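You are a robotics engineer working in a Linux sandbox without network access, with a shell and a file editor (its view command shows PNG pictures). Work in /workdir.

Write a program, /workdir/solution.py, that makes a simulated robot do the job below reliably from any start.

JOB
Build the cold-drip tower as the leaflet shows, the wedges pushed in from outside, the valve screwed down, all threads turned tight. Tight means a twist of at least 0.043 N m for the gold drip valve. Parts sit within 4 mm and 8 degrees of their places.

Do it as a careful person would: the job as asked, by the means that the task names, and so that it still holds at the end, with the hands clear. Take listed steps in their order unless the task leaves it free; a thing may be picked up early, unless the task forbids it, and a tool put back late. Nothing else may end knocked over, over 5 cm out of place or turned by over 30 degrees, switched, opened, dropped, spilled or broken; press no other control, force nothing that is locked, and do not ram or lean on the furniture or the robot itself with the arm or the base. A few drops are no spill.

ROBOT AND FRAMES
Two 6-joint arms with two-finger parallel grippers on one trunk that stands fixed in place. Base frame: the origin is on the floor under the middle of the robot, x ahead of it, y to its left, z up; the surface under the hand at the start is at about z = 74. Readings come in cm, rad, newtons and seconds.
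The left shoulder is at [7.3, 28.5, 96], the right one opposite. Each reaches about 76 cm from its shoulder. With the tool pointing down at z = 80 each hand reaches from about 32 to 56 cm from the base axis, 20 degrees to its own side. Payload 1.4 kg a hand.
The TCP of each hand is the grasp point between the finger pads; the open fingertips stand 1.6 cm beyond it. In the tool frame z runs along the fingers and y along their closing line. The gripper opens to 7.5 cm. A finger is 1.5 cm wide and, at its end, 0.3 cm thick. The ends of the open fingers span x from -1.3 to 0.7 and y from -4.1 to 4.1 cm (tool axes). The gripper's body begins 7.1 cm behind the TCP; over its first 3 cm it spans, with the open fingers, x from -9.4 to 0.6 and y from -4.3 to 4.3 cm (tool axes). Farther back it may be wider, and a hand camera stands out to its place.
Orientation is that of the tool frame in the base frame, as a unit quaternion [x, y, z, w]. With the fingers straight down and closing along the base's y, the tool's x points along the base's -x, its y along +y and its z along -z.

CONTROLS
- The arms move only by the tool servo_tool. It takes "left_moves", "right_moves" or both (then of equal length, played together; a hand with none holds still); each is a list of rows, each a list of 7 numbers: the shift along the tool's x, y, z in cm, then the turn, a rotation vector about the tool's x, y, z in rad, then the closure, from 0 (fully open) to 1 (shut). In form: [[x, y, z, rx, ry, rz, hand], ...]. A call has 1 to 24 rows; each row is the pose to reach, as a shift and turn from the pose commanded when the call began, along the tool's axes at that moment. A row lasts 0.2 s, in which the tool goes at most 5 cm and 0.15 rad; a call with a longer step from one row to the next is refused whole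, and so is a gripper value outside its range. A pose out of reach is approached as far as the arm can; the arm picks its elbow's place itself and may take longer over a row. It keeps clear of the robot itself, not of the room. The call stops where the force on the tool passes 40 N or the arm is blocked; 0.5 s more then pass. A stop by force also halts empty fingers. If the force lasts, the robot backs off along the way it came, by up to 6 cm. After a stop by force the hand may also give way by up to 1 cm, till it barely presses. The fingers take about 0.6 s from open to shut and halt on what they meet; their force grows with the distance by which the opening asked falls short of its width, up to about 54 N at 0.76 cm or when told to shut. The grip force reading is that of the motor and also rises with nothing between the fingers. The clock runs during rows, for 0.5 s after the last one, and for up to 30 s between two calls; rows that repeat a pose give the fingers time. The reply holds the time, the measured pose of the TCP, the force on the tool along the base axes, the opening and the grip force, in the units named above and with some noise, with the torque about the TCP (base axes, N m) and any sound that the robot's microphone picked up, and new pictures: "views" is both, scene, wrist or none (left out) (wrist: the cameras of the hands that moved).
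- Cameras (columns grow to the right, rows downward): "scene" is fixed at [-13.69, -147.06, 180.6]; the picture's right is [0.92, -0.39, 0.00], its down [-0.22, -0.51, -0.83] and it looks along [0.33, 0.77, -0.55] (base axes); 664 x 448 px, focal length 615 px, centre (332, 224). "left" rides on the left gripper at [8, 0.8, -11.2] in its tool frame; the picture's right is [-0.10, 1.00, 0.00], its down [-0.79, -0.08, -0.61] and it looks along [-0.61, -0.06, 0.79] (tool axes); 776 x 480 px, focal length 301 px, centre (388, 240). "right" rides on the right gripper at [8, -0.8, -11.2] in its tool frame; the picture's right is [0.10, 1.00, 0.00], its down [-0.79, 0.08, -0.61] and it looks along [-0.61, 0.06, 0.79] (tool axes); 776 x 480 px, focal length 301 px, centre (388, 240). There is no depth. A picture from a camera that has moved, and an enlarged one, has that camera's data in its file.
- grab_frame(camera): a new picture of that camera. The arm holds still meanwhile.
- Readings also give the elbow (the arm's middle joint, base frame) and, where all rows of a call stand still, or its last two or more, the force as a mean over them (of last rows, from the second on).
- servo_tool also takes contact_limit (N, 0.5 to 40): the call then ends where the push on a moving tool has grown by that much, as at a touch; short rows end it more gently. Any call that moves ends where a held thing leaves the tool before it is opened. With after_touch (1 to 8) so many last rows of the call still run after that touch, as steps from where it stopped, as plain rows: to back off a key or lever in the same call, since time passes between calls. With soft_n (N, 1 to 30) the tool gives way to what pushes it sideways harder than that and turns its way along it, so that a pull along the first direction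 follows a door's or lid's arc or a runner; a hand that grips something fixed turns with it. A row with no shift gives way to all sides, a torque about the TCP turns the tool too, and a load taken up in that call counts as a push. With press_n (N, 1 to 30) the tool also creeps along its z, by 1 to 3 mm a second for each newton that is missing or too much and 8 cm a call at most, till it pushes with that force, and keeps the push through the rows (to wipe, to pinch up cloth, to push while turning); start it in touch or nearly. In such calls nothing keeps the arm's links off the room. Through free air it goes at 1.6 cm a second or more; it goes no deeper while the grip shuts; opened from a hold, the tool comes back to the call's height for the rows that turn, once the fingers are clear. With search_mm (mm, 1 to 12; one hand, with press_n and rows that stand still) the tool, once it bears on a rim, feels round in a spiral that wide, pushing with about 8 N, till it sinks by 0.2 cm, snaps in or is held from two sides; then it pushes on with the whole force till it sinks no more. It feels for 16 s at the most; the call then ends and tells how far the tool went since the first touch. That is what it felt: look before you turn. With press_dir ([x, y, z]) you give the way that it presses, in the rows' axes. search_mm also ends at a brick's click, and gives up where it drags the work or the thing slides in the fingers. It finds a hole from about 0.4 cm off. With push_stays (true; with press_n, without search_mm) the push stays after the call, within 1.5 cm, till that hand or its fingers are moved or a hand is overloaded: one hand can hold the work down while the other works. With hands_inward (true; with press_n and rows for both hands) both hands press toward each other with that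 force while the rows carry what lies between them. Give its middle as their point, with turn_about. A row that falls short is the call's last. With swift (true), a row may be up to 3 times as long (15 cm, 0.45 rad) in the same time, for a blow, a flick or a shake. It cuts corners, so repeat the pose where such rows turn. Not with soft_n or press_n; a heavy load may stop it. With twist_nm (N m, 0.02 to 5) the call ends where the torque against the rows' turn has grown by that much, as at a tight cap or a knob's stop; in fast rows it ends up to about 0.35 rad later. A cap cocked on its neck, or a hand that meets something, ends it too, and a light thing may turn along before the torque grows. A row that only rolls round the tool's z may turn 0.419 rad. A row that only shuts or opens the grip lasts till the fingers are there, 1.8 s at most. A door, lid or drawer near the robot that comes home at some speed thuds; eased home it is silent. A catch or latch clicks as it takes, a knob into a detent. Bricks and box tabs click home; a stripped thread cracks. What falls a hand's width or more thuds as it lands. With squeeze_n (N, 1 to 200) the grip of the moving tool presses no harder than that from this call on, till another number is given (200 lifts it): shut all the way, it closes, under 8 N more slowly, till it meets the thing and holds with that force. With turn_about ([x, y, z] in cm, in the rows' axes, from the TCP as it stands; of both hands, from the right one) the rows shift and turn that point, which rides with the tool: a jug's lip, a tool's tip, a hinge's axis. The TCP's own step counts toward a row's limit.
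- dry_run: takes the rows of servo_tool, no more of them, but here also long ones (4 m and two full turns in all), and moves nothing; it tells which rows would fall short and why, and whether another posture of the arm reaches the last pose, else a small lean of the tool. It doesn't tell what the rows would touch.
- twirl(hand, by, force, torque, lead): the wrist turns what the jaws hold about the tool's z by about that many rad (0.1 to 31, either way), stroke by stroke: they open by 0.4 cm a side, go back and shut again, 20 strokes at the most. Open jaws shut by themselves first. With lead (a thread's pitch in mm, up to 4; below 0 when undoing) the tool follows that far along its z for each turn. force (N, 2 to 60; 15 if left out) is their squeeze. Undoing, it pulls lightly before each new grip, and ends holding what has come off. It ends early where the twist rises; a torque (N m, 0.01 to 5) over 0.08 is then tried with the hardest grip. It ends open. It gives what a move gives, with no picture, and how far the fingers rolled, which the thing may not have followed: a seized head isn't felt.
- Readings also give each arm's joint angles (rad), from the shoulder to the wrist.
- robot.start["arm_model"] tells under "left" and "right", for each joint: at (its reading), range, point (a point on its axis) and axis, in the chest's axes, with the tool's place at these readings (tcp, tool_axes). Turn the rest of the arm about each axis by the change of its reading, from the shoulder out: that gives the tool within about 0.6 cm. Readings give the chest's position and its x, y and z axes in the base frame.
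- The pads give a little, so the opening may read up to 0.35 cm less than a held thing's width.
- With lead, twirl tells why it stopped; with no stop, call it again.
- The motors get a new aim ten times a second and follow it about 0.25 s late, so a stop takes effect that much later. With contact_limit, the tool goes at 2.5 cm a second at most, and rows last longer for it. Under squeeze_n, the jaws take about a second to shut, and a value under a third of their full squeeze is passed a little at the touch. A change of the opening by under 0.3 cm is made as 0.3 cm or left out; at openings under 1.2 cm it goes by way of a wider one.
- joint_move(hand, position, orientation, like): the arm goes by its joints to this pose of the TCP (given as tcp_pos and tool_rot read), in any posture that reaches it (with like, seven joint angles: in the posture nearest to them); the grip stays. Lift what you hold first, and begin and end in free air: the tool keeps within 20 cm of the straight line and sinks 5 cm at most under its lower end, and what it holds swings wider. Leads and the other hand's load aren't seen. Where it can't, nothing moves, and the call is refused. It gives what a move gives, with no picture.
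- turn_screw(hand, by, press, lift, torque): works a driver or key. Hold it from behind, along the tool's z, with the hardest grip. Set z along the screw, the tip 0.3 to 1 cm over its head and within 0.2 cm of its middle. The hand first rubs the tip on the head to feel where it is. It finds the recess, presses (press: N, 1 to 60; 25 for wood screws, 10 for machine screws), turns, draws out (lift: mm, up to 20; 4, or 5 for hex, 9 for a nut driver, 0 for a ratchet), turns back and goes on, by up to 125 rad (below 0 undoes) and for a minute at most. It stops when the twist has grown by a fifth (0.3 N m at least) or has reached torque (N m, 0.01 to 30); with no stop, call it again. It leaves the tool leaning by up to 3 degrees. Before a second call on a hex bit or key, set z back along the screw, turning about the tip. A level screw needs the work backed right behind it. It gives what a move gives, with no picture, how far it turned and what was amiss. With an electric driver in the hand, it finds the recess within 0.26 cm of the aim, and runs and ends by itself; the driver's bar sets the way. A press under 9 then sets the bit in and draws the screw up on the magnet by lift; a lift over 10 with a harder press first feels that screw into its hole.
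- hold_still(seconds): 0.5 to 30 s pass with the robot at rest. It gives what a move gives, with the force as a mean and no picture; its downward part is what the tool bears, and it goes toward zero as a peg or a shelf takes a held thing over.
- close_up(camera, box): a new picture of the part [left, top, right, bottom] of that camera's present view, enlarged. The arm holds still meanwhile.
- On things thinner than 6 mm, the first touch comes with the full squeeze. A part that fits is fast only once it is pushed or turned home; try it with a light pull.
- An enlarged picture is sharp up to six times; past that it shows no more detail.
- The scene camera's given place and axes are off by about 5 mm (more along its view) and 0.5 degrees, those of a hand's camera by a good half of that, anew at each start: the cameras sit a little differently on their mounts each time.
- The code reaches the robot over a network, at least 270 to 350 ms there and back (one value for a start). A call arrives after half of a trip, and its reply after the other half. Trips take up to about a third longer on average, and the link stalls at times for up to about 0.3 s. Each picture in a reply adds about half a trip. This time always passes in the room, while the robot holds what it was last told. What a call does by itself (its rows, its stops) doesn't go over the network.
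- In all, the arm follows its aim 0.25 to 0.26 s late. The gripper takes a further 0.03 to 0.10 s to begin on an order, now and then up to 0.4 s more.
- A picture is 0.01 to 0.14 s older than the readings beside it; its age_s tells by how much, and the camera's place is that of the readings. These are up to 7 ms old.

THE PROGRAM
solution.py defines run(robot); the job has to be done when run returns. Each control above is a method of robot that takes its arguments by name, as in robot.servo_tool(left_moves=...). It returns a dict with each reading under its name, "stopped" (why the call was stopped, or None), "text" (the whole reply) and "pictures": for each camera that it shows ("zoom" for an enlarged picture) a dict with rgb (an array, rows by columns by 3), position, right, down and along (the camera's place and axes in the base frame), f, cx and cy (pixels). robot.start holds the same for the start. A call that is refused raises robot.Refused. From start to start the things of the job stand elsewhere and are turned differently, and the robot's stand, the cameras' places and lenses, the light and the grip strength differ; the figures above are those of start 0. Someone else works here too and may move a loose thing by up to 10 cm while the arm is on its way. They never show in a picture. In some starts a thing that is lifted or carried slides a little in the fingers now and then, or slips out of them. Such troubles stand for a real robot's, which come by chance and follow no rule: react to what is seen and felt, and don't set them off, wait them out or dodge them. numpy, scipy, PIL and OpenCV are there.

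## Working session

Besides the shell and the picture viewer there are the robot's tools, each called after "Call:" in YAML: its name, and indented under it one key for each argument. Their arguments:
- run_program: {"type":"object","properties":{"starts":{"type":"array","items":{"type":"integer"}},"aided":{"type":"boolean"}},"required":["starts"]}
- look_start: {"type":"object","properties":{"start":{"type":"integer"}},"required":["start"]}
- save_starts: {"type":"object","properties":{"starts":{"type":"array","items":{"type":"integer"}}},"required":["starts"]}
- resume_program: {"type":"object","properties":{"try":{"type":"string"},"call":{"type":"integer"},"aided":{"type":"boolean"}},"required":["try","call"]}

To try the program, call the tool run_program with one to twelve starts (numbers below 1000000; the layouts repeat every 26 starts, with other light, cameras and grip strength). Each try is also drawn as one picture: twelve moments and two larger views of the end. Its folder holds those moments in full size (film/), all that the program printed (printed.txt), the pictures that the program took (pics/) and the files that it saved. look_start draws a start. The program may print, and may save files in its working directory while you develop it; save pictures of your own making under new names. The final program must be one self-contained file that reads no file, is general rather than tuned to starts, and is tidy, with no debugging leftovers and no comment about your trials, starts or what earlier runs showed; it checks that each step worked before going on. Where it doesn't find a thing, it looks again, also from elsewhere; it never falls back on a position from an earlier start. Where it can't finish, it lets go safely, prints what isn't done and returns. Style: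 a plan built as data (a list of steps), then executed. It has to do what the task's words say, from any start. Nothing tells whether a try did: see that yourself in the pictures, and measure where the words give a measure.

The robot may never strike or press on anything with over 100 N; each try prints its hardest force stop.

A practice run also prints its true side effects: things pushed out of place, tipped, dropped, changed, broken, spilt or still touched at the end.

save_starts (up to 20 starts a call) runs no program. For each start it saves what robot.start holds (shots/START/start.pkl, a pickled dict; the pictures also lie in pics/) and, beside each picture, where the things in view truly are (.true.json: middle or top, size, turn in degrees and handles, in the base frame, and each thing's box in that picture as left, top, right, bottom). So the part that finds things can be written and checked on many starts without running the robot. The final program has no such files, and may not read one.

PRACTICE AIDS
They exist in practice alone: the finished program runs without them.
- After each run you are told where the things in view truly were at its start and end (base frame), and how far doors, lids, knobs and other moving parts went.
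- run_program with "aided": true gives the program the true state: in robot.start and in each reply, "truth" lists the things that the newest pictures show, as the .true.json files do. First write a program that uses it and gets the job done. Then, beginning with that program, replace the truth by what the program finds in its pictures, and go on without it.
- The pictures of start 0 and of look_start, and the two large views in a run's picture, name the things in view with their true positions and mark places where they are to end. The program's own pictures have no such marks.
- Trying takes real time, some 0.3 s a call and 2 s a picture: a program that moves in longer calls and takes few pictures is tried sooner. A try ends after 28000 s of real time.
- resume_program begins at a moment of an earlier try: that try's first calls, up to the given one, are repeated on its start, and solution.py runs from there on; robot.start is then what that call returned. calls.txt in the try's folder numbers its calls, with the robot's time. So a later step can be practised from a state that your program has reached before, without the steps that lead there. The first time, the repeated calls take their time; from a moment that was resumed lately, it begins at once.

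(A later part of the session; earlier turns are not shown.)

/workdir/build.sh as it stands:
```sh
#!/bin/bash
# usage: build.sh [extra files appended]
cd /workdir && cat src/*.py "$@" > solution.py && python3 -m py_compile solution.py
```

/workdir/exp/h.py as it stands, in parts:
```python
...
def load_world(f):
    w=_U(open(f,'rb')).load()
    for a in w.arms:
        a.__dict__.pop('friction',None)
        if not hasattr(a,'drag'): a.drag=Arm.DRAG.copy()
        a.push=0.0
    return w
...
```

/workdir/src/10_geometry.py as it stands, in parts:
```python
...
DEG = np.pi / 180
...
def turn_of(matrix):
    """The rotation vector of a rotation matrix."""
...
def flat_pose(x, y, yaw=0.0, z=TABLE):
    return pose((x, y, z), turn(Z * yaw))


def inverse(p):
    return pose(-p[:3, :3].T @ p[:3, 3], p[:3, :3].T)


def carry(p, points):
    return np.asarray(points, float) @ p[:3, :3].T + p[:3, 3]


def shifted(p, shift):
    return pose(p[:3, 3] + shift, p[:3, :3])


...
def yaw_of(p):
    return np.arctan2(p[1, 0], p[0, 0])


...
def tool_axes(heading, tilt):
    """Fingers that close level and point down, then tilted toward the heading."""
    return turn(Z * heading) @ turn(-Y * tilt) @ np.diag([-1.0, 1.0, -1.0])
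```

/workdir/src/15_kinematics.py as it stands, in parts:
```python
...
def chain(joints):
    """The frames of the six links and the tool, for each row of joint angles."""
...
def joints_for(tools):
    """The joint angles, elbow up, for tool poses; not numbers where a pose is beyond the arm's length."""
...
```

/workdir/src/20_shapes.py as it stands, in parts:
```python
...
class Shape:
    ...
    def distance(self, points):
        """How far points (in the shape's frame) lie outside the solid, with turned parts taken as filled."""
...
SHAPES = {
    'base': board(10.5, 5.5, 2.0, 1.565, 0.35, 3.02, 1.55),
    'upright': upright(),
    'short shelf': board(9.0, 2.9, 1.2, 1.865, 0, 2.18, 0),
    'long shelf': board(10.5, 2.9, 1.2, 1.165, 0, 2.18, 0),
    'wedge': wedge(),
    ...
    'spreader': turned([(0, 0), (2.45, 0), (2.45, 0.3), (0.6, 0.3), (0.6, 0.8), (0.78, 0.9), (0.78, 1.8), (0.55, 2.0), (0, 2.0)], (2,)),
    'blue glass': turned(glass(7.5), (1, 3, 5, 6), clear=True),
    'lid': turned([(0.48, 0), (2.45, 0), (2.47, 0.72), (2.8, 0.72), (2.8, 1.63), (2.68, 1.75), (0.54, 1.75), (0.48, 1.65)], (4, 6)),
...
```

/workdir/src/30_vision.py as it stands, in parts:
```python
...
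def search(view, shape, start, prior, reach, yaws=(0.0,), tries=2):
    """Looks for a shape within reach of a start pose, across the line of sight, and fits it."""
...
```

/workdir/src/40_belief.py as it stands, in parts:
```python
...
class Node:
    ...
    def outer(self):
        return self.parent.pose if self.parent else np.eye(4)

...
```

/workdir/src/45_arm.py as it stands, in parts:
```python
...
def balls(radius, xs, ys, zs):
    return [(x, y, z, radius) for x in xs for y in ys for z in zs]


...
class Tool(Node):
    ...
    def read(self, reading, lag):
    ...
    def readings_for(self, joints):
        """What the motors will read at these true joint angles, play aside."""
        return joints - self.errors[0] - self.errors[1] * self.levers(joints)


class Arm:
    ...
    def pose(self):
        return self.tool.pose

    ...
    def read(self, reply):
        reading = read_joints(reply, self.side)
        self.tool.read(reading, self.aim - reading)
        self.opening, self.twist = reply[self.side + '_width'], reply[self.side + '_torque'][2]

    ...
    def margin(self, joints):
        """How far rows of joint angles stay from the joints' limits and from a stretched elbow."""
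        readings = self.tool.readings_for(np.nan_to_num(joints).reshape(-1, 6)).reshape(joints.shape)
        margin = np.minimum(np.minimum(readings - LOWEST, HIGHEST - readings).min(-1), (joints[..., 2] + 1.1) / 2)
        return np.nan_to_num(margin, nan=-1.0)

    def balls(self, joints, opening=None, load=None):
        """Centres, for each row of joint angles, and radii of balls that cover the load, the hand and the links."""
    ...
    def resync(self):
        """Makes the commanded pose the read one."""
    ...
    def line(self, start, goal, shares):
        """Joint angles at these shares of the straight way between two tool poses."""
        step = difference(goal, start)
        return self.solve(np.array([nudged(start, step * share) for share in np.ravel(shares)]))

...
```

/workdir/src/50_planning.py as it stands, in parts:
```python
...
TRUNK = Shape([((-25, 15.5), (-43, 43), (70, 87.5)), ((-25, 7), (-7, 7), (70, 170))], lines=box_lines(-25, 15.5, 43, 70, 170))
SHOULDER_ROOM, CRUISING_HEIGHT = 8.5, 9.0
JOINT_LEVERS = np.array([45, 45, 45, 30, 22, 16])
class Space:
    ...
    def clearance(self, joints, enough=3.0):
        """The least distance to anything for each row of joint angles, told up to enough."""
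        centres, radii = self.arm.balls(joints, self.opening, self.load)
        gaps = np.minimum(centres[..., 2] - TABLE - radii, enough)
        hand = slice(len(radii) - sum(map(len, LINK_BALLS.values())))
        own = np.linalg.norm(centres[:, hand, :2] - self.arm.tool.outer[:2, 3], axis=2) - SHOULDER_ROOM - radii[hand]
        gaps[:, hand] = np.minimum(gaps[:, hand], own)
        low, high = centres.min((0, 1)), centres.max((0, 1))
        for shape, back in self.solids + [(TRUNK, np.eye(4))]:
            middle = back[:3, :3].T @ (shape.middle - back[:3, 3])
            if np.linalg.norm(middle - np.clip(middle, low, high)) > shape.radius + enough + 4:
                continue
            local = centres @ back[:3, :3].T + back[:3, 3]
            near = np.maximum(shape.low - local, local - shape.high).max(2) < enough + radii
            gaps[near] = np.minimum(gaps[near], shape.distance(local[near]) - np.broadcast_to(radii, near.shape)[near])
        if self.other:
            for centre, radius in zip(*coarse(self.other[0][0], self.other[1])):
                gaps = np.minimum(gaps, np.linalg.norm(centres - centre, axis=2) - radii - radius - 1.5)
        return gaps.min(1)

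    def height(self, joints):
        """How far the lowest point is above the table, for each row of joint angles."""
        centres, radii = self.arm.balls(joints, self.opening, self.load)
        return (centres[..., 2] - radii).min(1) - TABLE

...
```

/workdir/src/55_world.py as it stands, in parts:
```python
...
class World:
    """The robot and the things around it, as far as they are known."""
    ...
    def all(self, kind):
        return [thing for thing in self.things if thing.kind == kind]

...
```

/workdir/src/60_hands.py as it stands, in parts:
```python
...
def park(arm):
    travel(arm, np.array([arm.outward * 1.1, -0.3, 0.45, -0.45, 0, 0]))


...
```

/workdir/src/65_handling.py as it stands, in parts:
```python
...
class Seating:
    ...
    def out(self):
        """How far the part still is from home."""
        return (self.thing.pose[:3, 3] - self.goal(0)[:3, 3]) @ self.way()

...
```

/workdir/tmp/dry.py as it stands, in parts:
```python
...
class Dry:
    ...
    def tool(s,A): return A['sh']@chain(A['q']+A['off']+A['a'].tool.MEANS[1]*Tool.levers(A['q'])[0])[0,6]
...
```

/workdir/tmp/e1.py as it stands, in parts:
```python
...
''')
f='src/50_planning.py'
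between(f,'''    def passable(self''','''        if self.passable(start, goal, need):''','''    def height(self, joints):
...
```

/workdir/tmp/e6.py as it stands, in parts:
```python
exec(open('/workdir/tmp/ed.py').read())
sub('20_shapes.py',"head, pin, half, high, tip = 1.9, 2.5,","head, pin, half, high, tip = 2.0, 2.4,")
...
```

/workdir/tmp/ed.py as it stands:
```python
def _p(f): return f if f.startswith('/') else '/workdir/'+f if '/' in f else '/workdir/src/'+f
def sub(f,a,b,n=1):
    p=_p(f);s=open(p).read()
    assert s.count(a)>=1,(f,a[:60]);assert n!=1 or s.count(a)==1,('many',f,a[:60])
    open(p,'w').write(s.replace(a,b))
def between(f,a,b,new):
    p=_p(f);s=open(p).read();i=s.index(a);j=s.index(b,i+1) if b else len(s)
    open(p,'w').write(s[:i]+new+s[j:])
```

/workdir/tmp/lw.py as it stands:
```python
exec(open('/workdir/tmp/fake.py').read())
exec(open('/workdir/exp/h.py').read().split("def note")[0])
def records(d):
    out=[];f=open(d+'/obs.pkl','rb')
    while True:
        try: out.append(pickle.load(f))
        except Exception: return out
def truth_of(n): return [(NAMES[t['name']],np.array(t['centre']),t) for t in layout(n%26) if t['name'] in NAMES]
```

```bash
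cd /workdir && cat > tmp/h2.py <<'EOF'
exec(open('/workdir/tmp/lw.py').read())
d=glob.glob('/workdir/runs/*'+sys.argv[1])[0]
for f in sorted(glob.glob(d+'/w_*'))[:6]:
    w=load_world(f);b=w.all('base')[0];print(f[-30:],b.pose[:3,3].round(1),round(yaw_of(b.pose)/DEG))
for r in records(d):
    if r[0]=='call' and int(sys.argv[2])<=r[1]<=int(sys.argv[3]):
        print(r[1],r[4]['time'],r[2],'L',r[4]['left_tcp_pos'],r[4]['left_force'],'R',r[4]['right_tcp_pos'],r[4]['right_force'])
    if r[0]=='obs' and r[2]=='base' and int(sys.argv[2])<=r[1]<=int(sys.argv[3]):
        print('   obs',r[1],r[3],r[4][:3,3].round(),r[5][:3,3].round(1))
EOF
python3 tmp/h2.py 029_start2 207 245;
```

```text
1_look-over-the-table_60.9.pkl [45.2 -5.5 74. ] 22
/w_0082_set-the-base_125.6.pkl [46.1 -3.  74.2] 170
w_0132_first-upright_211.9.pkl [45.9 -2.8 74.2] 170
_0199_second-upright_315.7.pkl [46.  -2.7 74. ] 170
9_start2/w_0281_dish_466.6.pkl [47.3 -0.2 74. ] -176
start2/w_0329_carafe_561.2.pkl [47.2 -0.2 74. ] -176
208 336.4 servo_tool L [39.45, 3.03, 98.24] [-0.4, -1.4, -4.7] R [30.25, -26.2, 78.39] [-0.1, -1.3, 3.7]
210 339.6 servo_tool L [39.45, 3.03, 98.24] [-0.5, 0.6, -5.0] R [30.16, -26.09, 76.18] [-0.1, -1.3, 2.8]
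212 342.5 servo_tool L [39.45, 3.03, 98.24] [-0.8, -0.3, -5.2] R [30.15, -26.09, 76.19] [2.5, -0.7, 0.5]
213 345.4 servo_tool L [39.45, 3.03, 98.24] [-0.5, -1.8, -4.0] R [29.88, -26.16, 79.17] [-0.3, -0.7, -5.6]
215 350.8 servo_tool L [37.72, 36.51, 99.95] [7.4, 1.7, 3.2] R [29.87, -26.17, 79.17] [-0.5, -1.2, -4.6]
216 355.5 servo_tool L [16.1, 50.57, 99.51] [1.7, 2.7, 1.6] R [29.87, -26.17, 79.17] [-0.7, -0.5, -4.3]
217 358.1 servo_tool L [16.1, 50.56, 99.51] [2.8, 2.8, 2.1] R [31.65, -22.84, 83.59] [0.5, -1.7, -3.7]
218 360.7 servo_tool L [16.1, 50.56, 99.51] [2.9, 3.0, 2.1] R [41.36, -19.85, 89.99] [-0.1, -0.7, -4.1]
219 363.4 servo_tool L [16.1, 50.56, 99.5] [2.2, 2.9, 1.9] R [45.56, -17.44, 79.88] [-6.9, -2.8, 1.3]
   obs 221 True [ 45. -28.  90.] [46.  -2.7 74. ]
   obs 222 True [ 45. -28.  90.] [46.  -2.7 74. ]
223 369.6 servo_tool L [39.1, 26.67, 92.45] [-6.9, 0.4, -2.1] R [45.52, -17.44, 79.87] [-8.3, -2.7, 1.1]
   obs 224 True [ 30.  28. 103.] [46.  -2.7 74. ]
   obs 225 True [ 45. -28.  90.] [46.  -2.7 74. ]
   obs 226 True [ 30.  28. 103.] [46.  -2.7 74. ]
227 375.0 servo_tool L [39.11, 26.67, 92.45] [-7.9, 0.2, -1.8] R [45.4, -12.43, 79.9] [-7.4, -3.8, -0.6]
228 378.7 servo_tool L [39.11, 26.67, 92.45] [-7.3, -0.4, -1.0] R [45.61, -7.8, 79.94] [-9.4, -5.2, 0.1]
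229 382.3 servo_tool L [39.11, 26.67, 92.45] [-7.7, -0.1, -1.8] R [45.39, -2.48, 80.05] [-9.0, -8.4, 0.4]
   obs 230 False [ 45. -13.  90.] [46.  -2.7 74. ]
   obs 230 False [ 45. -13.  90.] [46.  -2.7 74. ]
   obs 231 False [ 30.  28. 103.] [46.  -2.7 74. ]
   obs 231 False [ 30.  28. 103.] [46.  -2.7 74. ]
   obs 232 False [ 30.  28. 103.] [46.  -2.7 74. ]
   obs 232 False [ 30.  28. 103.] [46.  -2.7 74. ]
   obs 232 False [ 30.  28. 103.] [46.  -2.7 74. ]
   obs 233 False [ 45. -13.  90.] [46.  -2.7 74. ]
   obs 233 False [ 45. -13.  90.] [46.  -2.7 74. ]
   obs 233 True [ 45. -13.  90.] [46.  -2.7 74. ]
234 388.0 servo_tool L [38.53, 28.07, 96.08] [-0.5, -0.8, -3.5] R [45.39, -2.48, 80.05] [-9.7, -7.5, 0.0]
235 391.0 servo_tool L [38.01, 29.31, 99.94] [0.7, -1.6, -2.8] R [45.39, -2.48, 80.05] [-9.5, -8.4, 0.1]
236 394.4 servo_tool L [38.01, 29.33, 100.02] [1.3, -0.4, -2.6] R [45.56, -2.81, 86.41] [1.0, 2.1, -3.9]
237 397.6 servo_tool L [38.01, 29.33, 100.02] [1.2, -1.7, -2.7] R [45.58, -2.85, 93.06] [-11.4, -7.1, -4.3]
238 400.6 servo_tool L [38.01, 29.33, 100.03] [1.3, -0.3, -3.2] R [45.65, -7.77, 92.77] [11.5, 7.4, 2.2]
239 403.5 servo_tool L [38.01, 29.33, 100.03] [2.1, -0.3, -2.8] R [45.49, -12.8, 92.77] [10.0, 5.9, 1.4]
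240 409.2 servo_tool L [38.01, 29.33, 100.03] [0.5, -0.7, -2.9] R [42.52, 7.9, 112.21] [7.8, 5.2, 4.9]
241 413.7 servo_tool L [38.01, 29.33, 100.03] [1.0, -0.6, -3.0] R [20.57, 9.49, 136.57] [4.5, 3.6, 5.8]
242 417.9 servo_tool L [38.01, 29.33, 100.03] [1.8, 0.0, -3.2] R [42.46, 15.18, 109.67] [-9.5, -6.8, -6.2]
243 422.2 servo_tool L [38.01, 29.33, 100.03] [1.2, 0.1, -3.4] R [47.03, -0.26, 82.98] [-12.3, -8.5, -0.9]
   obs 245 True [ 49. -11.  93.] [47.3 -0.1 74. ]
```

```bash
cd /workdir && ls runs/029_start2/pics | awk -F_ '$1>=222 && $1<=236' | grep png | tr '\n' ' '; cat > tmp/sh.py <<'EOF'
import sys,glob,cv2,numpy as np
d=glob.glob('/workdir/runs/*'+sys.argv[1])[0];ims=[]
for n in sys.argv[2:]:
    f=glob.glob(d+'/pics/%03d_*.png'%(int(n)+1))[0] if n[0]!='f' else glob.glob(d+'/film/%02d_*.png'%int(n[1:]))[0]
    im=cv2.imread(f);s=min(640/im.shape[1],420/im.shape[0]);im=cv2.resize(im,None,fx=s,fy=s,interpolation=cv2.INTER_AREA);c=np.zeros((420,640,3),np.uint8);c[:im.shape[0],:im.shape[1]]=im;cv2.putText(c,n,(5,20),0,.6,(0,255,255),1);ims.append(c)
if len(ims)%2: ims.append(0*c)
cv2.imwrite('/workdir/tmp/v.png',np.vstack([np.hstack(ims[i:i+2]) for i in range(0,len(ims),2)]))
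EOF
python3 tmp/sh.py 029_start2 224 226 231 233
```

```text
222_zoom.png 224_zoom.png 225_zoom.png 230_zoom.png 231_zoom.png Traceback (most recent call last):
  File "/workdir/tmp/sh.py", line 4, in <module>
    f=glob.glob(d+'/pics/%03d_*.png'%(int(n)+1))[0] if n[0]!='f' else glob.glob(d+'/film/%02d_*.png'%int(n[1:]))[0]
      ~~~~~~~~~~~~~~~~~~~~~~~~~~~~~~~~~~~~~~~~~~^^^
IndexError: list index out of range
```

View /workdir/tmp/v.png

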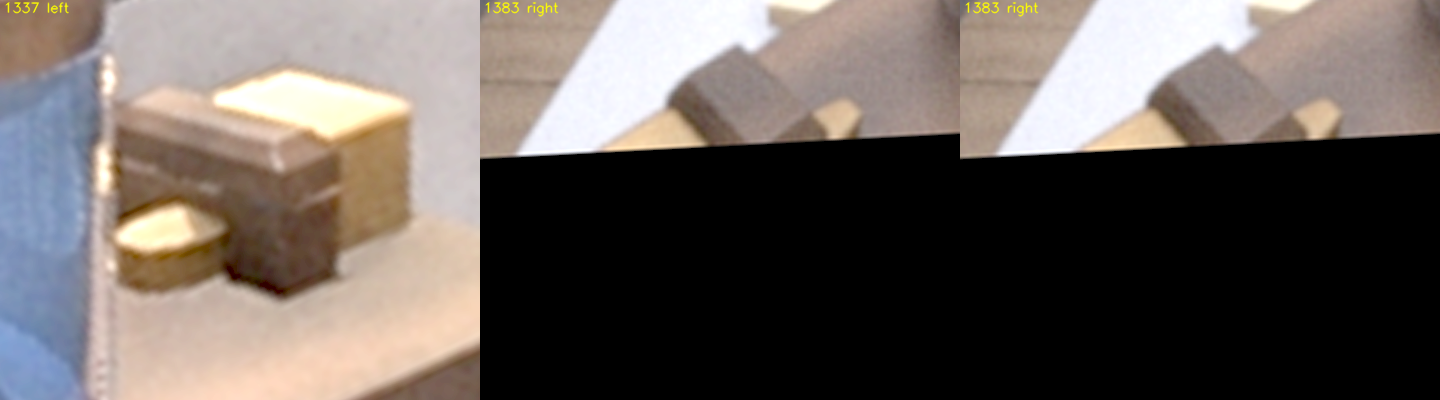

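```bash
cd /workdir && ls runs/029_start2/pics | grep -c png;  ls runs/029_start2/pics | grep png | sed -n '85,125p' | tr '\n' ' '; python3 tmp/sh.py 029_start2 223 224 229 230; sed -n 220,234p runs/029_start2/calls.txt
```

```text
389
156_zoom.png 161_left.png 162_zoom.png 164_zoom.png 167_zoom.png 169_left.png 171_left.png 173_left.png 176_left.png 180_zoom.png 186_zoom.png 187_left.png 188_zoom.png 191_right.png 192_zoom.png 193_zoom.png 195_zoom.png 196_zoom.png 198_zoom.png 199_zoom.png 202_zoom.png 203_zoom.png 205_zoom.png 206_zoom.png 208_zoom.png 209_zoom.png 211_zoom.png 212_zoom.png 215_zoom.png 216_zoom.png 218_zoom.png 219_zoom.png 221_zoom.png 222_zoom.png 224_zoom.png 225_zoom.png 230_zoom.png 231_zoom.png 238_right.png 239_zoom.png 241_zoom.png 220 363.8 s close_up
221 364.3 s grab_frame
222 364.9 s close_up
223 369.6 s servo_tool
224 369.9 s grab_frame
225 370.6 s close_up
226 371.1 s close_up
227 375.0 s servo_tool
228 378.7 s servo_tool
229 382.3 s servo_tool
230 382.7 s close_up
231 383.4 s close_up
232 384.0 s close_up
233 384.7 s grab_frame
234 388.0 s servo_tool
```

View /workdir/tmp/v.png

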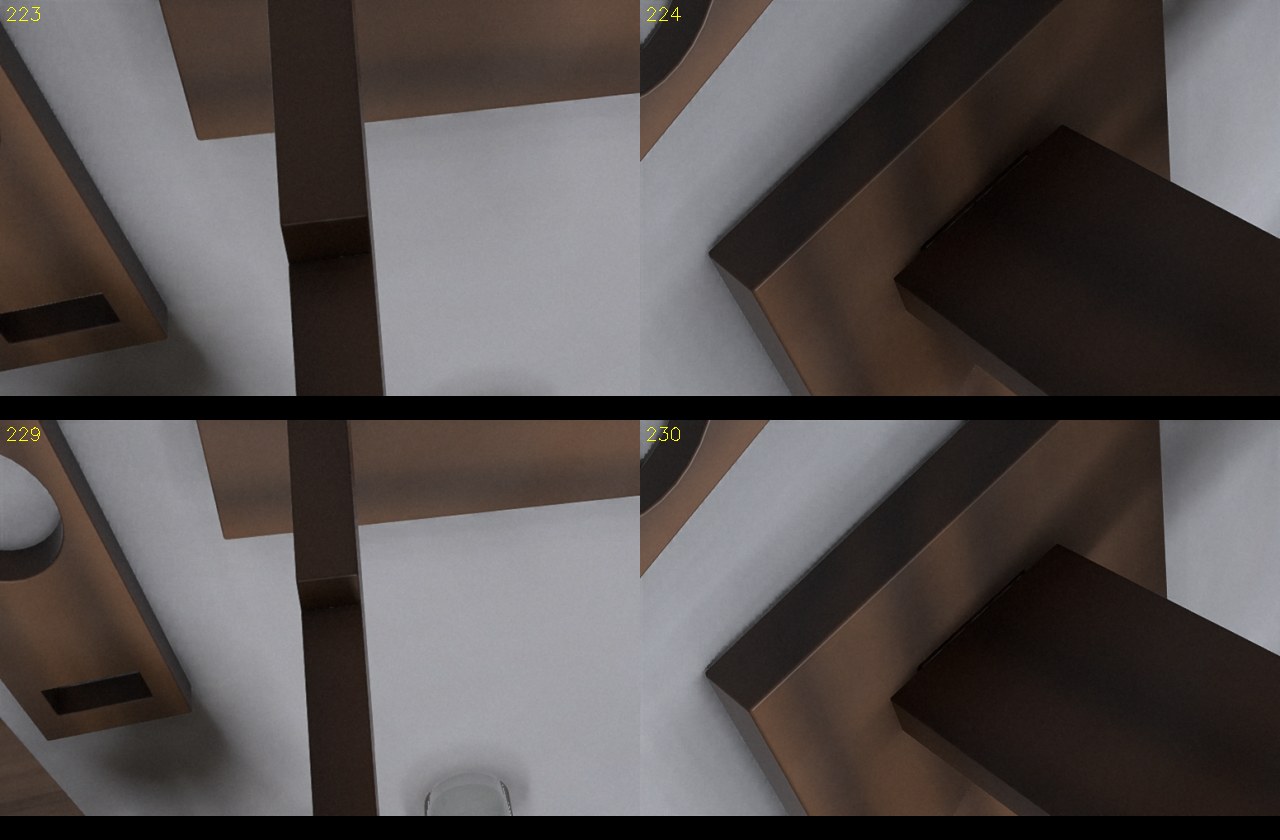

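```bash
cd /workdir && ls runs/029_start2/pics | grep png | sed -n '125,160p' | tr '\n' ' '; cat runs/029_start2/pics/230_zoom.json | tr -d ' \n' | cut -c1-400; echo; ls runs/029_start2/pics | tail -2;  ls runs/029_start1/pics | tail -2
```

```text
241_zoom.png 243_zoom.png 245_zoom.png 248_zoom.png 255_zoom.png 256_right.png 257_zoom.png 260_left.png 261_zoom.png 262_zoom.png 266_zoom.png 267_zoom.png 268_zoom.png 269_right.png 282_zoom.png 283_right.png 284_zoom.png 286_left.png 287_zoom.png 288_zoom.png 290_zoom.png 291_zoom.png 294_zoom.png 295_zoom.png 297_zoom.png 298_zoom.png 300_zoom.png 301_zoom.png 303_zoom.png 304_zoom.png 306_zoom.png 307_zoom.png 309_zoom.png 310_zoom.png 312_zoom.png 313_zoom.png {"position":[42.01,16.09,101.68],"right":[0.9744,-0.2085,0.0841],"down":[-0.1259,-0.1965,0.9724],"along":[-0.1862,-0.9581,-0.2177],"f":1202.3,"cx":448.0,"cy":960.0,"age_s":0.09}

733_zoom.json
733_zoom.png
737_zoom.json
737_zoom.png
```

```bash
cd /workdir && python3 tmp/sh.py 029_start2 259 261 266 268
```

```text
(no output)
```

View /workdir/tmp/v.png

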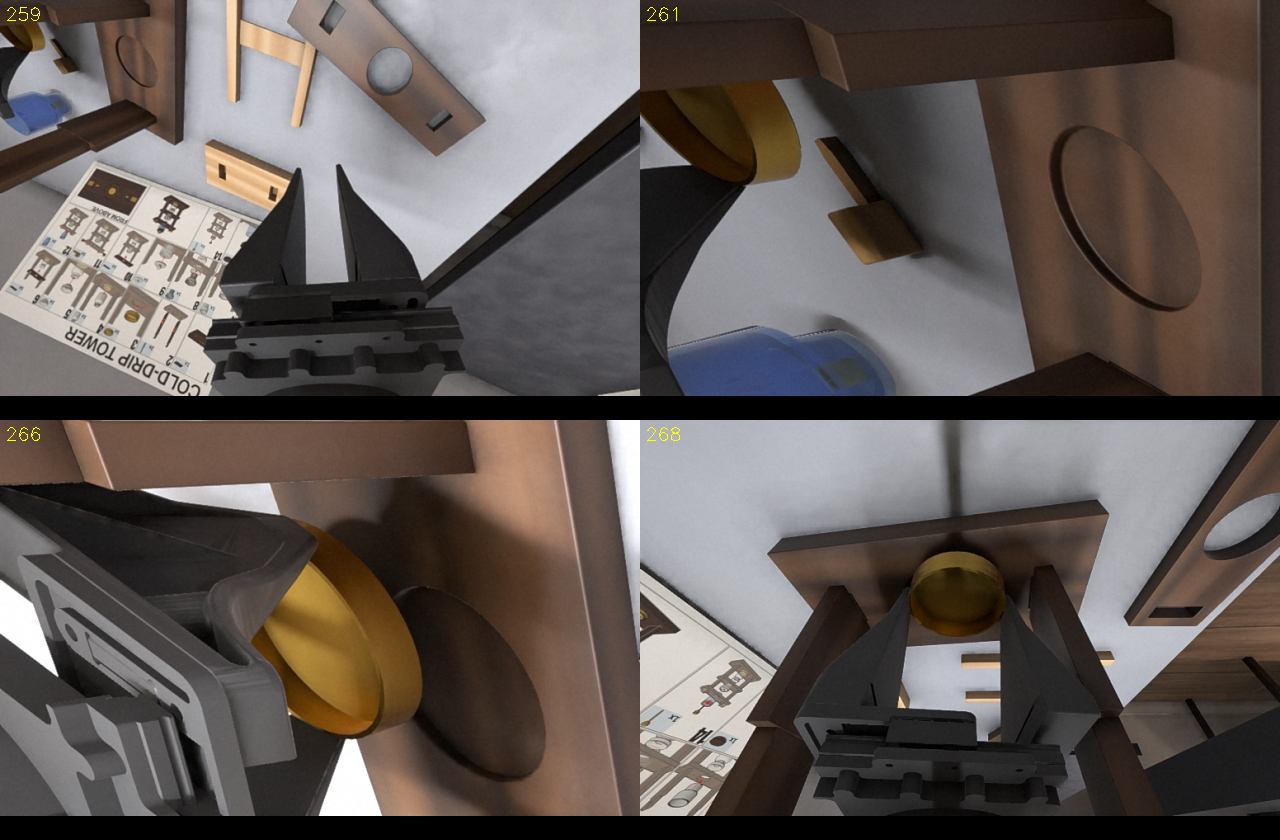

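```bash
cd /workdir && cat > tmp/h3.py <<'EOF'
exec(open('/workdir/tmp/lw.py').read())
ims=[]
for n in range(20):
    im=np.full((250,400,3),255,np.uint8);P=lambda p:(int(200-p[1]*2.9),int(260-p[0]*3.4+20))
    P=lambda p:(int(200-p[1]*3),int(270-p[0]*3))
    for kind,c,t in truth_of(n):
        sh=SHAPES[kind];w=flat_pose(c[0],c[1],t['yaw']*DEG,0)
        h=sh.hull-sh.middle
        if kind=='valve': h=h[:,[2,1,0]]
        pts=np.array([P(p) for p in carry(w,h)],np.int32)
        col={'base':(0,0,255),'upright':(0,0,0),'blue glass':(255,0,0),'short shelf':(0,160,0),'long shelf':(0,160,160),'valve':(255,0,255),'wedge':(0,128,255)}.get(kind,(150,150,150))
        cv2.polylines(im,[cv2.convexHull(pts)],True,col,2 if 'shelf' in kind and c[2]>74.9 else 1)
    cv2.drawMarker(im,P((31,0)),(0,0,0));cv2.line(im,P((15.5,43)),P((15.5,-43)),(0,0,0));cv2.putText(im,str(n),(5,245),0,.6,(0,0,0),1);im[0]=0;im[:,0]=0
    ims.append(im[40:])
cv2.imwrite('/workdir/tmp/v.png',np.vstack([np.hstack(ims[i:i+4]) for i in range(0,20,4)]))
EOF
python3 tmp/h3.py; cat tmp/p7.py
```

```text
exec(open('/workdir/tmp/lw.py').read())
from multiprocessing import Pool
def f(n):
    w=load_world('/workdir/tmp/W/%s.pkl'%n);w.placed={};t=time.time();base,=w.all('base');loose=obstacles(w,base);out=['%s stay %.0f'%(n,rehearse(w,base.pose,loose,np.inf))];t1=time.time()
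    S=list(itertools.islice(sites(base,loose),200));out.append('n=%d %.1fs'%(len(S),time.time()-t1));least=np.inf
    for i,s in enumerate(S[:30]):
        c=rehearse(w,s,loose,least)
        if c<least: least=c;out.append('#%d(%.0f,%.0f,%.0f)=%.1f'%(i,*s[:2,3],yaw_of(s)/DEG,c))
    return ' '.join(out)+' %.0fs'%(time.time()-t)
if __name__=='__main__':
    with Pool(2) as p:
        for r in p.imap(f,sys.argv[1:]): print(r,flush=True)
```

View /workdir/tmp/v.png

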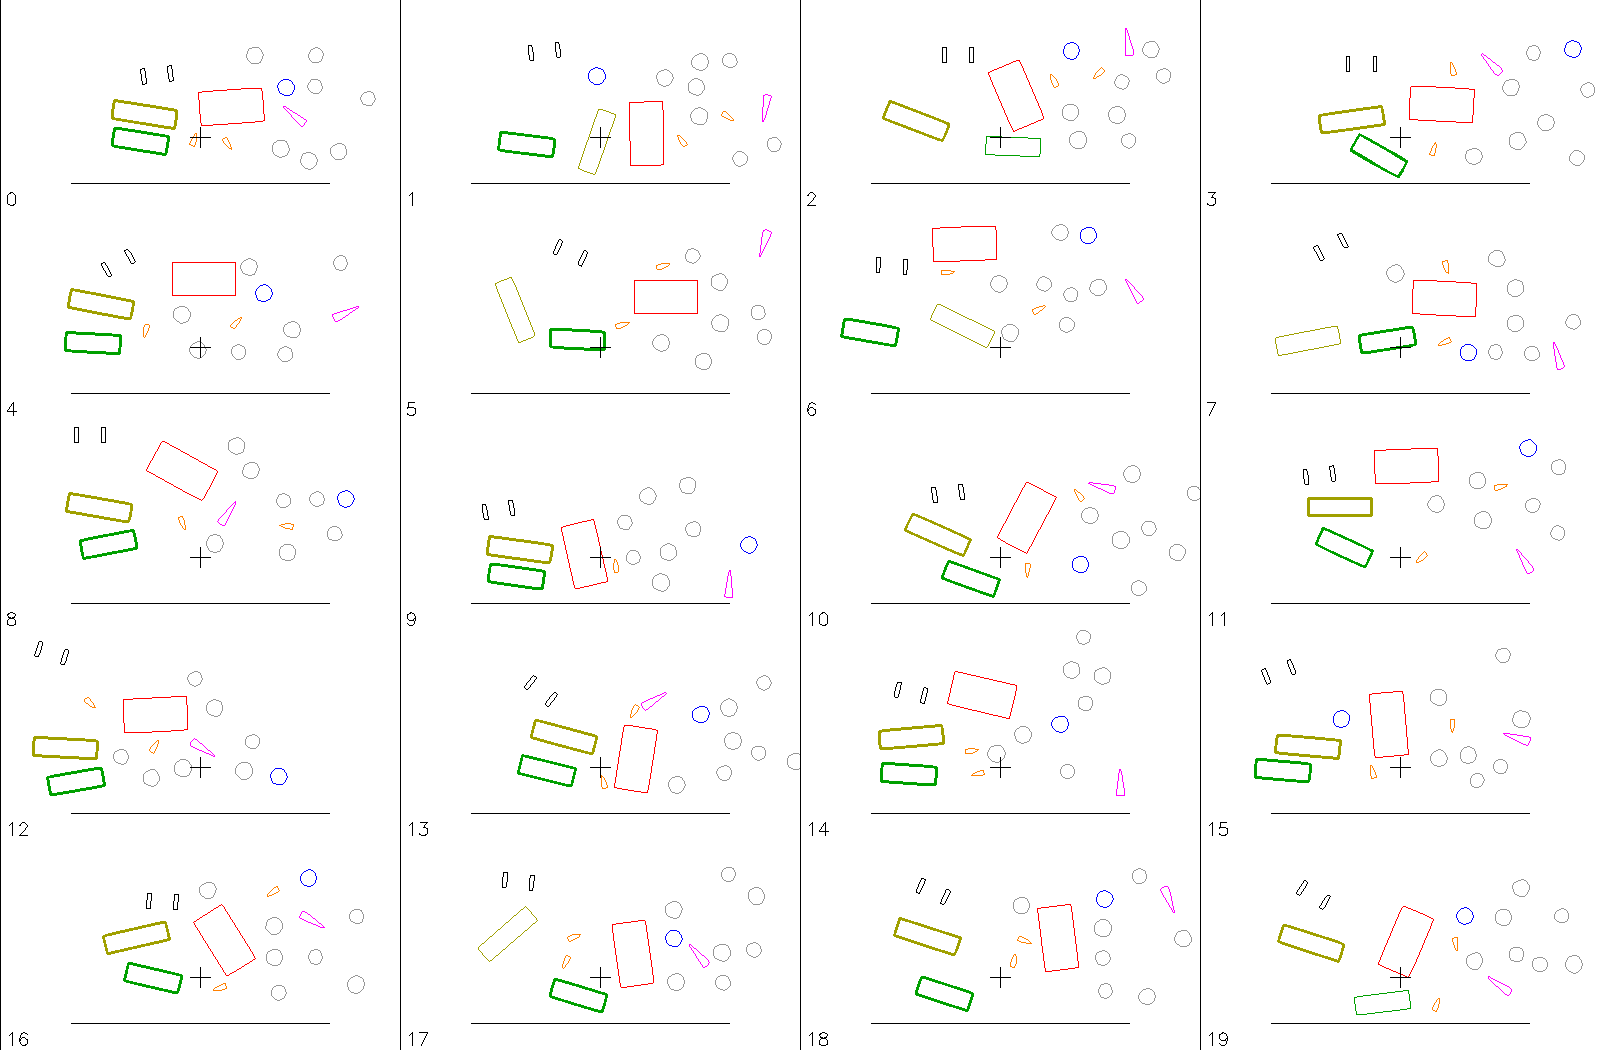

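```bash
cd /workdir
cat > exp/e30.py <<'EOF'

def run(robot):
    import pickle
    w=World(robot);out=[]
    for a in w.arms: park(a)
    a=w.right;a.resync();rng=np.random.default_rng(0)
    here=a.nominal_shoulder@chain(a.aim)[0,6]
    Q=[np.array([0.98,0.63,0.22,-0.97,-0.33,-1.34])]
    while len(Q)<260:
        t=pose((rng.uniform(22,34),rng.uniform(-35,15),rng.uniform(75,82)),tool_axes(rng.uniform(-100,100)*DEG,rng.uniform(-15,60)*DEG))
        q=joints_for(inverse(a.nominal_shoulder)@t)
        if np.isfinite(q).all() and a.margin(q[None])[0]>0.05: Q.append(q)
    for i,q in enumerate(Q):
        t=a.nominal_shoulder@chain(q)[0,6]
        T=[shifted(t,(12,0,12))]+[shifted(t,(x,0,0)) for x in np.arange(12,-8.1,-1.0)]
        rows=[[*m[:3,3].tolist(),*turn_of(m[:3,:3]).tolist(),0.0] for m in inverse(here)@np.array(T)]
        try: r=robot.dry_run(right_moves=rows);out.append((q,T,r['text']))
        except robot.Refused as e: out.append((q,T,'REF '+str(e)))
    pickle.dump(out,open('dry.pkl','wb'))
EOF
./build.sh exp/e30.py; grep -n "def shifted" -A4 src/10_geometry.py; grep -n "def tool_axes" -A6 src/*.py
```

```text
71:def shifted(p, shift):
72-    return pose(p[:3, 3] + shift, p[:3, :3])
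73-
74-
75-def nudged(p, step):
src/10_geometry.py:109:def tool_axes(heading, tilt):
src/10_geometry.py-110-    """Fingers that close level and point down, then tilted toward the heading."""
src/10_geometry.py-111-    return turn(Z * heading) @ turn(-Y * tilt) @ np.diag([-1.0, 1.0, -1.0])
```

Call:
run_program:
  starts: [1]

```text
start 1: the program ran to its end; ended at 91 s after 263 calls; force stops 0; side effects: none; picture: runs/030_start1/film.png
truly, at the start (base frame, cm): walnut tower base middle [32.1, -15.6, 75.0], turned -179.0 degrees; walnut upright middle [59.0, 23.0, 86.3], turned -83.0 degrees; bamboo wedge middle [29.9, -27.2, 74.9], turned 36.0 degrees; walnut upright middle [60.1, 14.0, 86.3], turned -83.0 degrees; bamboo wedge middle [37.7, -42.7, 74.9], turned -123.0 degrees; short walnut shelf middle [28.5, 24.4, 75.6], turned -97.0 degrees; long walnut shelf middle [29.4, 1.0, 74.6], turned 161.0 degrees; gold drip dish middle [37.9, -33.1, 74.7], turned -64.0 degrees; small glass carafe middle [23.7, -46.7, 77.1], turned 171.0 degrees; white carafe collar middle [28.5, -58.1, 74.9], turned -112.0 degrees; short brewing glass middle [50.7, -21.6, 76.6], turned -37.0 degrees; steel tea basket middle [55.9, -33.4, 76.3], turned 91.0 degrees; white drip spreader middle [56.5, -43.3, 75.0], turned 107.0 degrees; tall blue water glass middle [51.3, 1.0, 77.7], turned 73.0 degrees; round walnut lid middle [47.7, -32.1, 74.8], turned 99.0 degrees; gold drip valve middle [40.5, -55.1, 74.8], turned -11.0 degrees
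truly, at the end (base frame, cm): walnut tower base middle [32.1, -15.6, 75.0], turned -179.0 degrees; walnut upright middle [59.0, 23.0, 86.3], turned -83.0 degrees; bamboo wedge middle [29.9, -27.2, 74.9], turned 36.0 degrees; walnut upright middle [60.1, 14.0, 86.3], turned -83.0 degrees; bamboo wedge middle [37.7, -42.7, 74.9], turned -123.0 degrees; short walnut shelf middle [28.5, 24.4, 75.6], turned -97.0 degrees; long walnut shelf middle [29.4, 1.0, 74.6], turned 161.0 degrees; gold drip dish middle [37.9, -33.1, 74.7], turned -64.0 degrees; small glass carafe middle [23.7, -46.7, 77.1], turned 171.0 degrees; white carafe collar middle [28.5, -58.1, 74.9], turned -112.0 degrees; short brewing glass middle [50.7, -21.6, 76.6], turned -37.0 degrees; steel tea basket middle [55.9, -33.4, 76.3], turned 91.0 degrees; white drip spreader middle [56.5, -43.3, 75.0], turned 107.0 degrees; tall blue water glass middle [51.3, 1.0, 77.7], turned 73.0 degrees; round walnut lid middle [47.7, -32.1, 74.8], turned 99.0 degrees; gold drip valve middle [40.5, -55.1, 74.8], turned -11.0 degrees
```

```bash
cd /workdir && python3 -c "
import pickle,re,collections
o=pickle.load(open('runs/030_start1/dry.pkl','rb'))
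print(o[0][2][:900]);print('--');print(o[1][2][:700])
c=collections.Counter(re.sub(r'[-\d.]+','N',l)[:150] for x in o for l in re.split(r'[\n;]',x[2]))
for k,v in c.most_common(14): print(v,k)
"
```

```text
right hand would fall short: row 16, 17, 18, 19, 20, 21, 22 (row 16: the arm would meet the robot's body; short by 1.1 cm and 0.0 rad; no clear posture reaches the last pose from here; it does with the tool turned by [-0.087, 0.244, -0.052] rad about the base axes)
--
right hand would fall short: row 15, 16, 17, 18, 19, 20, 21, 22 (row 15: the arm would meet the robot's body; short by 0.4 cm and 0.0 rad; no clear posture reaches the last pose from here)
201  short by N cm and N rad
117  no clear posture reaches the last pose from here)
76  no clear posture reaches the last pose from here
76  it does with the tool turned by [N, N, N] rad about the base axes)
59 every row is in reach
20 right hand would fall short: row N, N, N, N, N, N, N (row N: the arm would meet the robot's body
19 right hand would fall short: row N, N, N (row N: the arm would meet the robot's body
16 right hand would fall short: row N, N, N, N, N, N, N, N (row N: the arm would meet the robot's body
16 right hand would fall short: row N, N, N, N, N (row N: the arm would meet the robot's body
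15 right hand would fall short: row N, N, N, N (row N: the arm would meet the robot's body
14 right hand would fall short: row N (row N: the arm would meet the robot's body
13 right hand would fall short: row N, N, N, N, N, N (row N: the arm would meet the robot's body
10 right hand would fall short: row N, N, N, N, N, N, N, N, N (row N: the arm would meet the robot's body
8 right hand would fall short: row N, N, N, N, N, N, N, N, N, N, N, N, N, N, N (row N: the arm would meet the robot's body
```

```bash
cd /workdir && cat > tmp/h4.py <<'EOF'
exec(open('/workdir/tmp/lw.py').read())
import re
o=pickle.load(open('/workdir/runs/030_start1/dry.pkl','rb'))
w=load_world('/workdir/runs/029_start1/w_0099_look-over-the-table_105.5.pkl');a=w.right
rows=[]
for q,T,t in o:
    m=re.search(r'\(row (\d+): the arm would meet the robot.s body; short by ([\d.]+)',t)
    if not m: continue
    k=int(m[1]);tool=shifted(T[k-1],(float(m[2]),0,0)) if k>1 else None
    if tool is None: continue
    j=joints_for(inverse(a.nominal_shoulder)@tool)
    if not np.isfinite(j).all(): continue
    c,r=a.balls(j[None]);c=carry(a.nominal_shoulder@inverse(a.tool.outer),c[0])
    d=TRUNK.distance(c)-r;i=d.argmin();loc=carry(inverse(tool),c[i])
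    rows.append((d[i],*c[i],*loc,r[i]))
rows=np.array(rows);rows=rows[rows[:,0].argsort()]
np.set_printoptions(suppress=True,linewidth=200,precision=1)
print(len(rows));print(rows[::6]);print(a.tool.outer[:3,3],a.nominal_shoulder[:3,3])
EOF
python3 tmp/h4.py
```

```text
173
[[ -1.7  12.4 -24.7  87.8   8.4  -0.  -12.    2. ]
 [ -1.5  16.  -28.5  87.4   8.4  -0.  -12.    2. ]
 [ -0.8  16.1 -20.2  88.5   8.4   0.  -12.    2. ]
 [ -0.5  17.  -21.6  86.7   8.4  -0.  -12.    2. ]
 [ -0.2  17.3 -19.8  78.9   8.4  -0.  -12.    2. ]
 [ -0.1  17.4 -18.1  82.3   8.4   0.  -12.    2. ]
 [  0.   17.5 -37.6  83.6   8.4   0.  -12.    2. ]
 [  0.1  17.6 -12.7  79.7   8.4  -0.  -12.    2. ]
 [  0.1  17.  -25.   88.1  -2.4   5.3  -5.9   1.5]
 [  0.2  17.2 -32.3  87.4  -4.4  -5.2  -5.9   1.5]
 [  0.3  17.8  -5.9  86.    8.4  -0.  -12.    2. ]
 [  0.4  17.9  14.1  82.9   8.4  -0.  -12.    2. ]
 [  0.4  17.9 -17.2  82.4   8.4  -0.  -12.    2. ]
 [  0.4  17.9  -5.5  79.2   8.4  -0.  -12.    2. ]
 [  0.5  18.   11.2  82.3   8.4  -0.  -12.    2. ]
 [  0.5  18.  -29.2  82.5   8.4  -0.  -12.    2. ]
 [  0.6  17.6 -28.5  87.   -2.4   5.3  -5.9   1.5]
 [  0.6  18.1 -28.6  82.7   8.4  -0.  -12.    2. ]
 [  0.7  18.2  -1.2  84.4   8.4  -0.  -12.    2. ]
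 [  0.8  13.8 -19.2  90.3   8.4   0.  -12.    2. ]
 [  0.9  17.9   2.8  87.4  -2.4   5.3  -5.9   1.5]
 [  1.   18.  -20.4  87.4  -2.4   5.3  -5.9   1.5]
 [  1.   18.5  -8.6  82.7   8.4  -0.  -12.    2. ]
 [  1.1  17.7  -3.5  87.2  -0.5  -4.9  -5.9   1.1]
 [  1.2  18.2 -23.2  84.4  -2.4   5.3  -5.9   1.5]
 [  1.3  17.7   4.7  85.3  -0.3  -4.7  -3.9   1. ]
 [  1.4  18.9 -23.8  84.5   8.4  -0.  -12.    2. ]
 [  1.4  18.9 -22.3  85.6   8.4  -0.  -12.    2. ]
 [  1.5  19.  -18.   80.3   8.4  -0.  -12.    2. ]]
[  6.5 -30.   96. ] [  6. -30.  96.]
```

```bash
cd /workdir && cat > tmp/e7.py <<'EOF'
exec(open('/workdir/tmp/ed.py').read())
sub('50_planning.py',"SHOULDER_ROOM, CRUISING_HEIGHT = 8.5, 9.0","SHOULDER_ROOM, TRUNK_GUARD, CRUISING_HEIGHT = 8.5, 1.2, 9.0")
sub('50_planning.py',"""        low, high = centres.min((0, 1)), centres.max((0, 1))
""","""        gaps[:, hand] = np.minimum(gaps[:, hand], self.from_guard(joints, centres[:, hand]) - radii[hand])
        low, high = centres.min((0, 1)), centres.max((0, 1))
""")
sub('50_planning.py',"""    def height(self, joints):
""","""    def from_guard(self, joints, points):
        \"\"\"How far rows of points of the hand are from the zone about the trunk that the robot, going by its readings, keeps out of.\"\"\"
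        arm, result = self.arm, np.full(points.shape[:2], np.inf)
        near = ((points[..., 0] < 24) & (points[..., 2] < 96)).any(1)
        if near.any():
            joints = np.reshape(joints, (-1, 6))[near]
            as_read = arm.nominal_shoulder @ chain(arm.tool.readings_for(joints))[:, 6] @ np.linalg.inv(arm.tool.outer @ chain(joints)[:, 6])
            points = points[near] @ as_read[:, :3, :3].swapaxes(1, 2) + as_read[:, None, :3, 3]
            result[near] = np.linalg.norm(np.maximum(points[..., ::2] - TRUNK_DECK, 0), axis=2) - TRUNK_GUARD
        return np.where(np.abs(points[..., 1].max()) < np.inf, result, result)

    def height(self, joints):
""")
EOF
grep -n "class Shape" -A45 src/20_shapes.py | grep -n "def distance" -A14; sed -n 1,60p src/55_world.py
```

```text
38:42-    def distance(self, points):
39-43-        """How far points (in the shape's frame) lie outside the solid, with turned parts taken as filled."""
40-44-        if self.round:
41-45-            radius, low, high = self.drums.T
42-46-            beyond = np.stack([np.hypot(points[:, :1], points[:, 1:2]) - radius,
43-47-                               np.abs(points[:, 2:] - (low + high) / 2) - (high - low) / 2], -1)
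44-48-        else:
45-49-            beyond = np.abs(points[:, None] - self.boxes.mean(2)) - (self.boxes[..., 1] - self.boxes[..., 0]) / 2
46-50-        return (np.sqrt((np.maximum(beyond, 0) ** 2).sum(2)) + np.minimum(beyond.max(2), 0)).min(1)


# ---------------------------------------------------------------- watching the table

def camera_pose(picture):
    axes = np.array([picture['right'], picture['down'], picture['along']]).T
    return pose(picture['position'], Rotation.from_matrix(axes).as_matrix())


class Camera(Node):
    def __init__(self, name, picture, belief, parent, local, covariance):
        super().__init__(belief, parent, local, covariance)
        self.name = name
        self.lens = {'rgb': np.zeros_like(picture['rgb']), **{key: picture[key] for key in ('f', 'cx', 'cy')}}


class Thing(Node):
    def __init__(self, belief, kind, where, covariance):
        super().__init__(belief, None, where, covariance)
        self.kind, self.shape = kind, SHAPES[kind]

    @property
    def middle(self):
        return carry(self.pose, self.shape.middle)

    @property
    def corners(self):
        return carry(self.pose, self.shape.corners)

    def surroundings(self, gap=1.5):
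        return carry(self.pose, self.shape.corners + gap * np.sign(self.shape.corners - self.shape.middle))


class World:
    """The robot and the things around it, as far as they are known."""

    def __init__(self, robot):
        self.robot, self.belief, self.things, self.placed = robot, Belief(), [], {}
        self.arms = self.left, self.right = [Arm(self, side, robot.start) for side in ('left', 'right')]
        self.last_seen, picture = {}, robot.start['pictures']['scene']
        self.scene = Camera('scene', picture, self.belief, None, camera_pose(picture), doubt(0.7, 0.008))

    def call(self, control, **arguments):
        reply = getattr(self.robot, control)(**arguments)
        for arm in self.arms if 'left_joint angles' in reply else ():
            arm.read(reply)
        return reply

    def other(self, arm):
        return self.left if arm is self.right else self.right

    def all(self, kind):
        return [thing for thing in self.things if thing.kind == kind]

    def poses(self):
        return {name: thing.pose for name, thing in self.placed.items()}

    def forget(self, thing):
        self.things.remove(thing)
        self.last_seen[thing.kind] = thing.middle
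```

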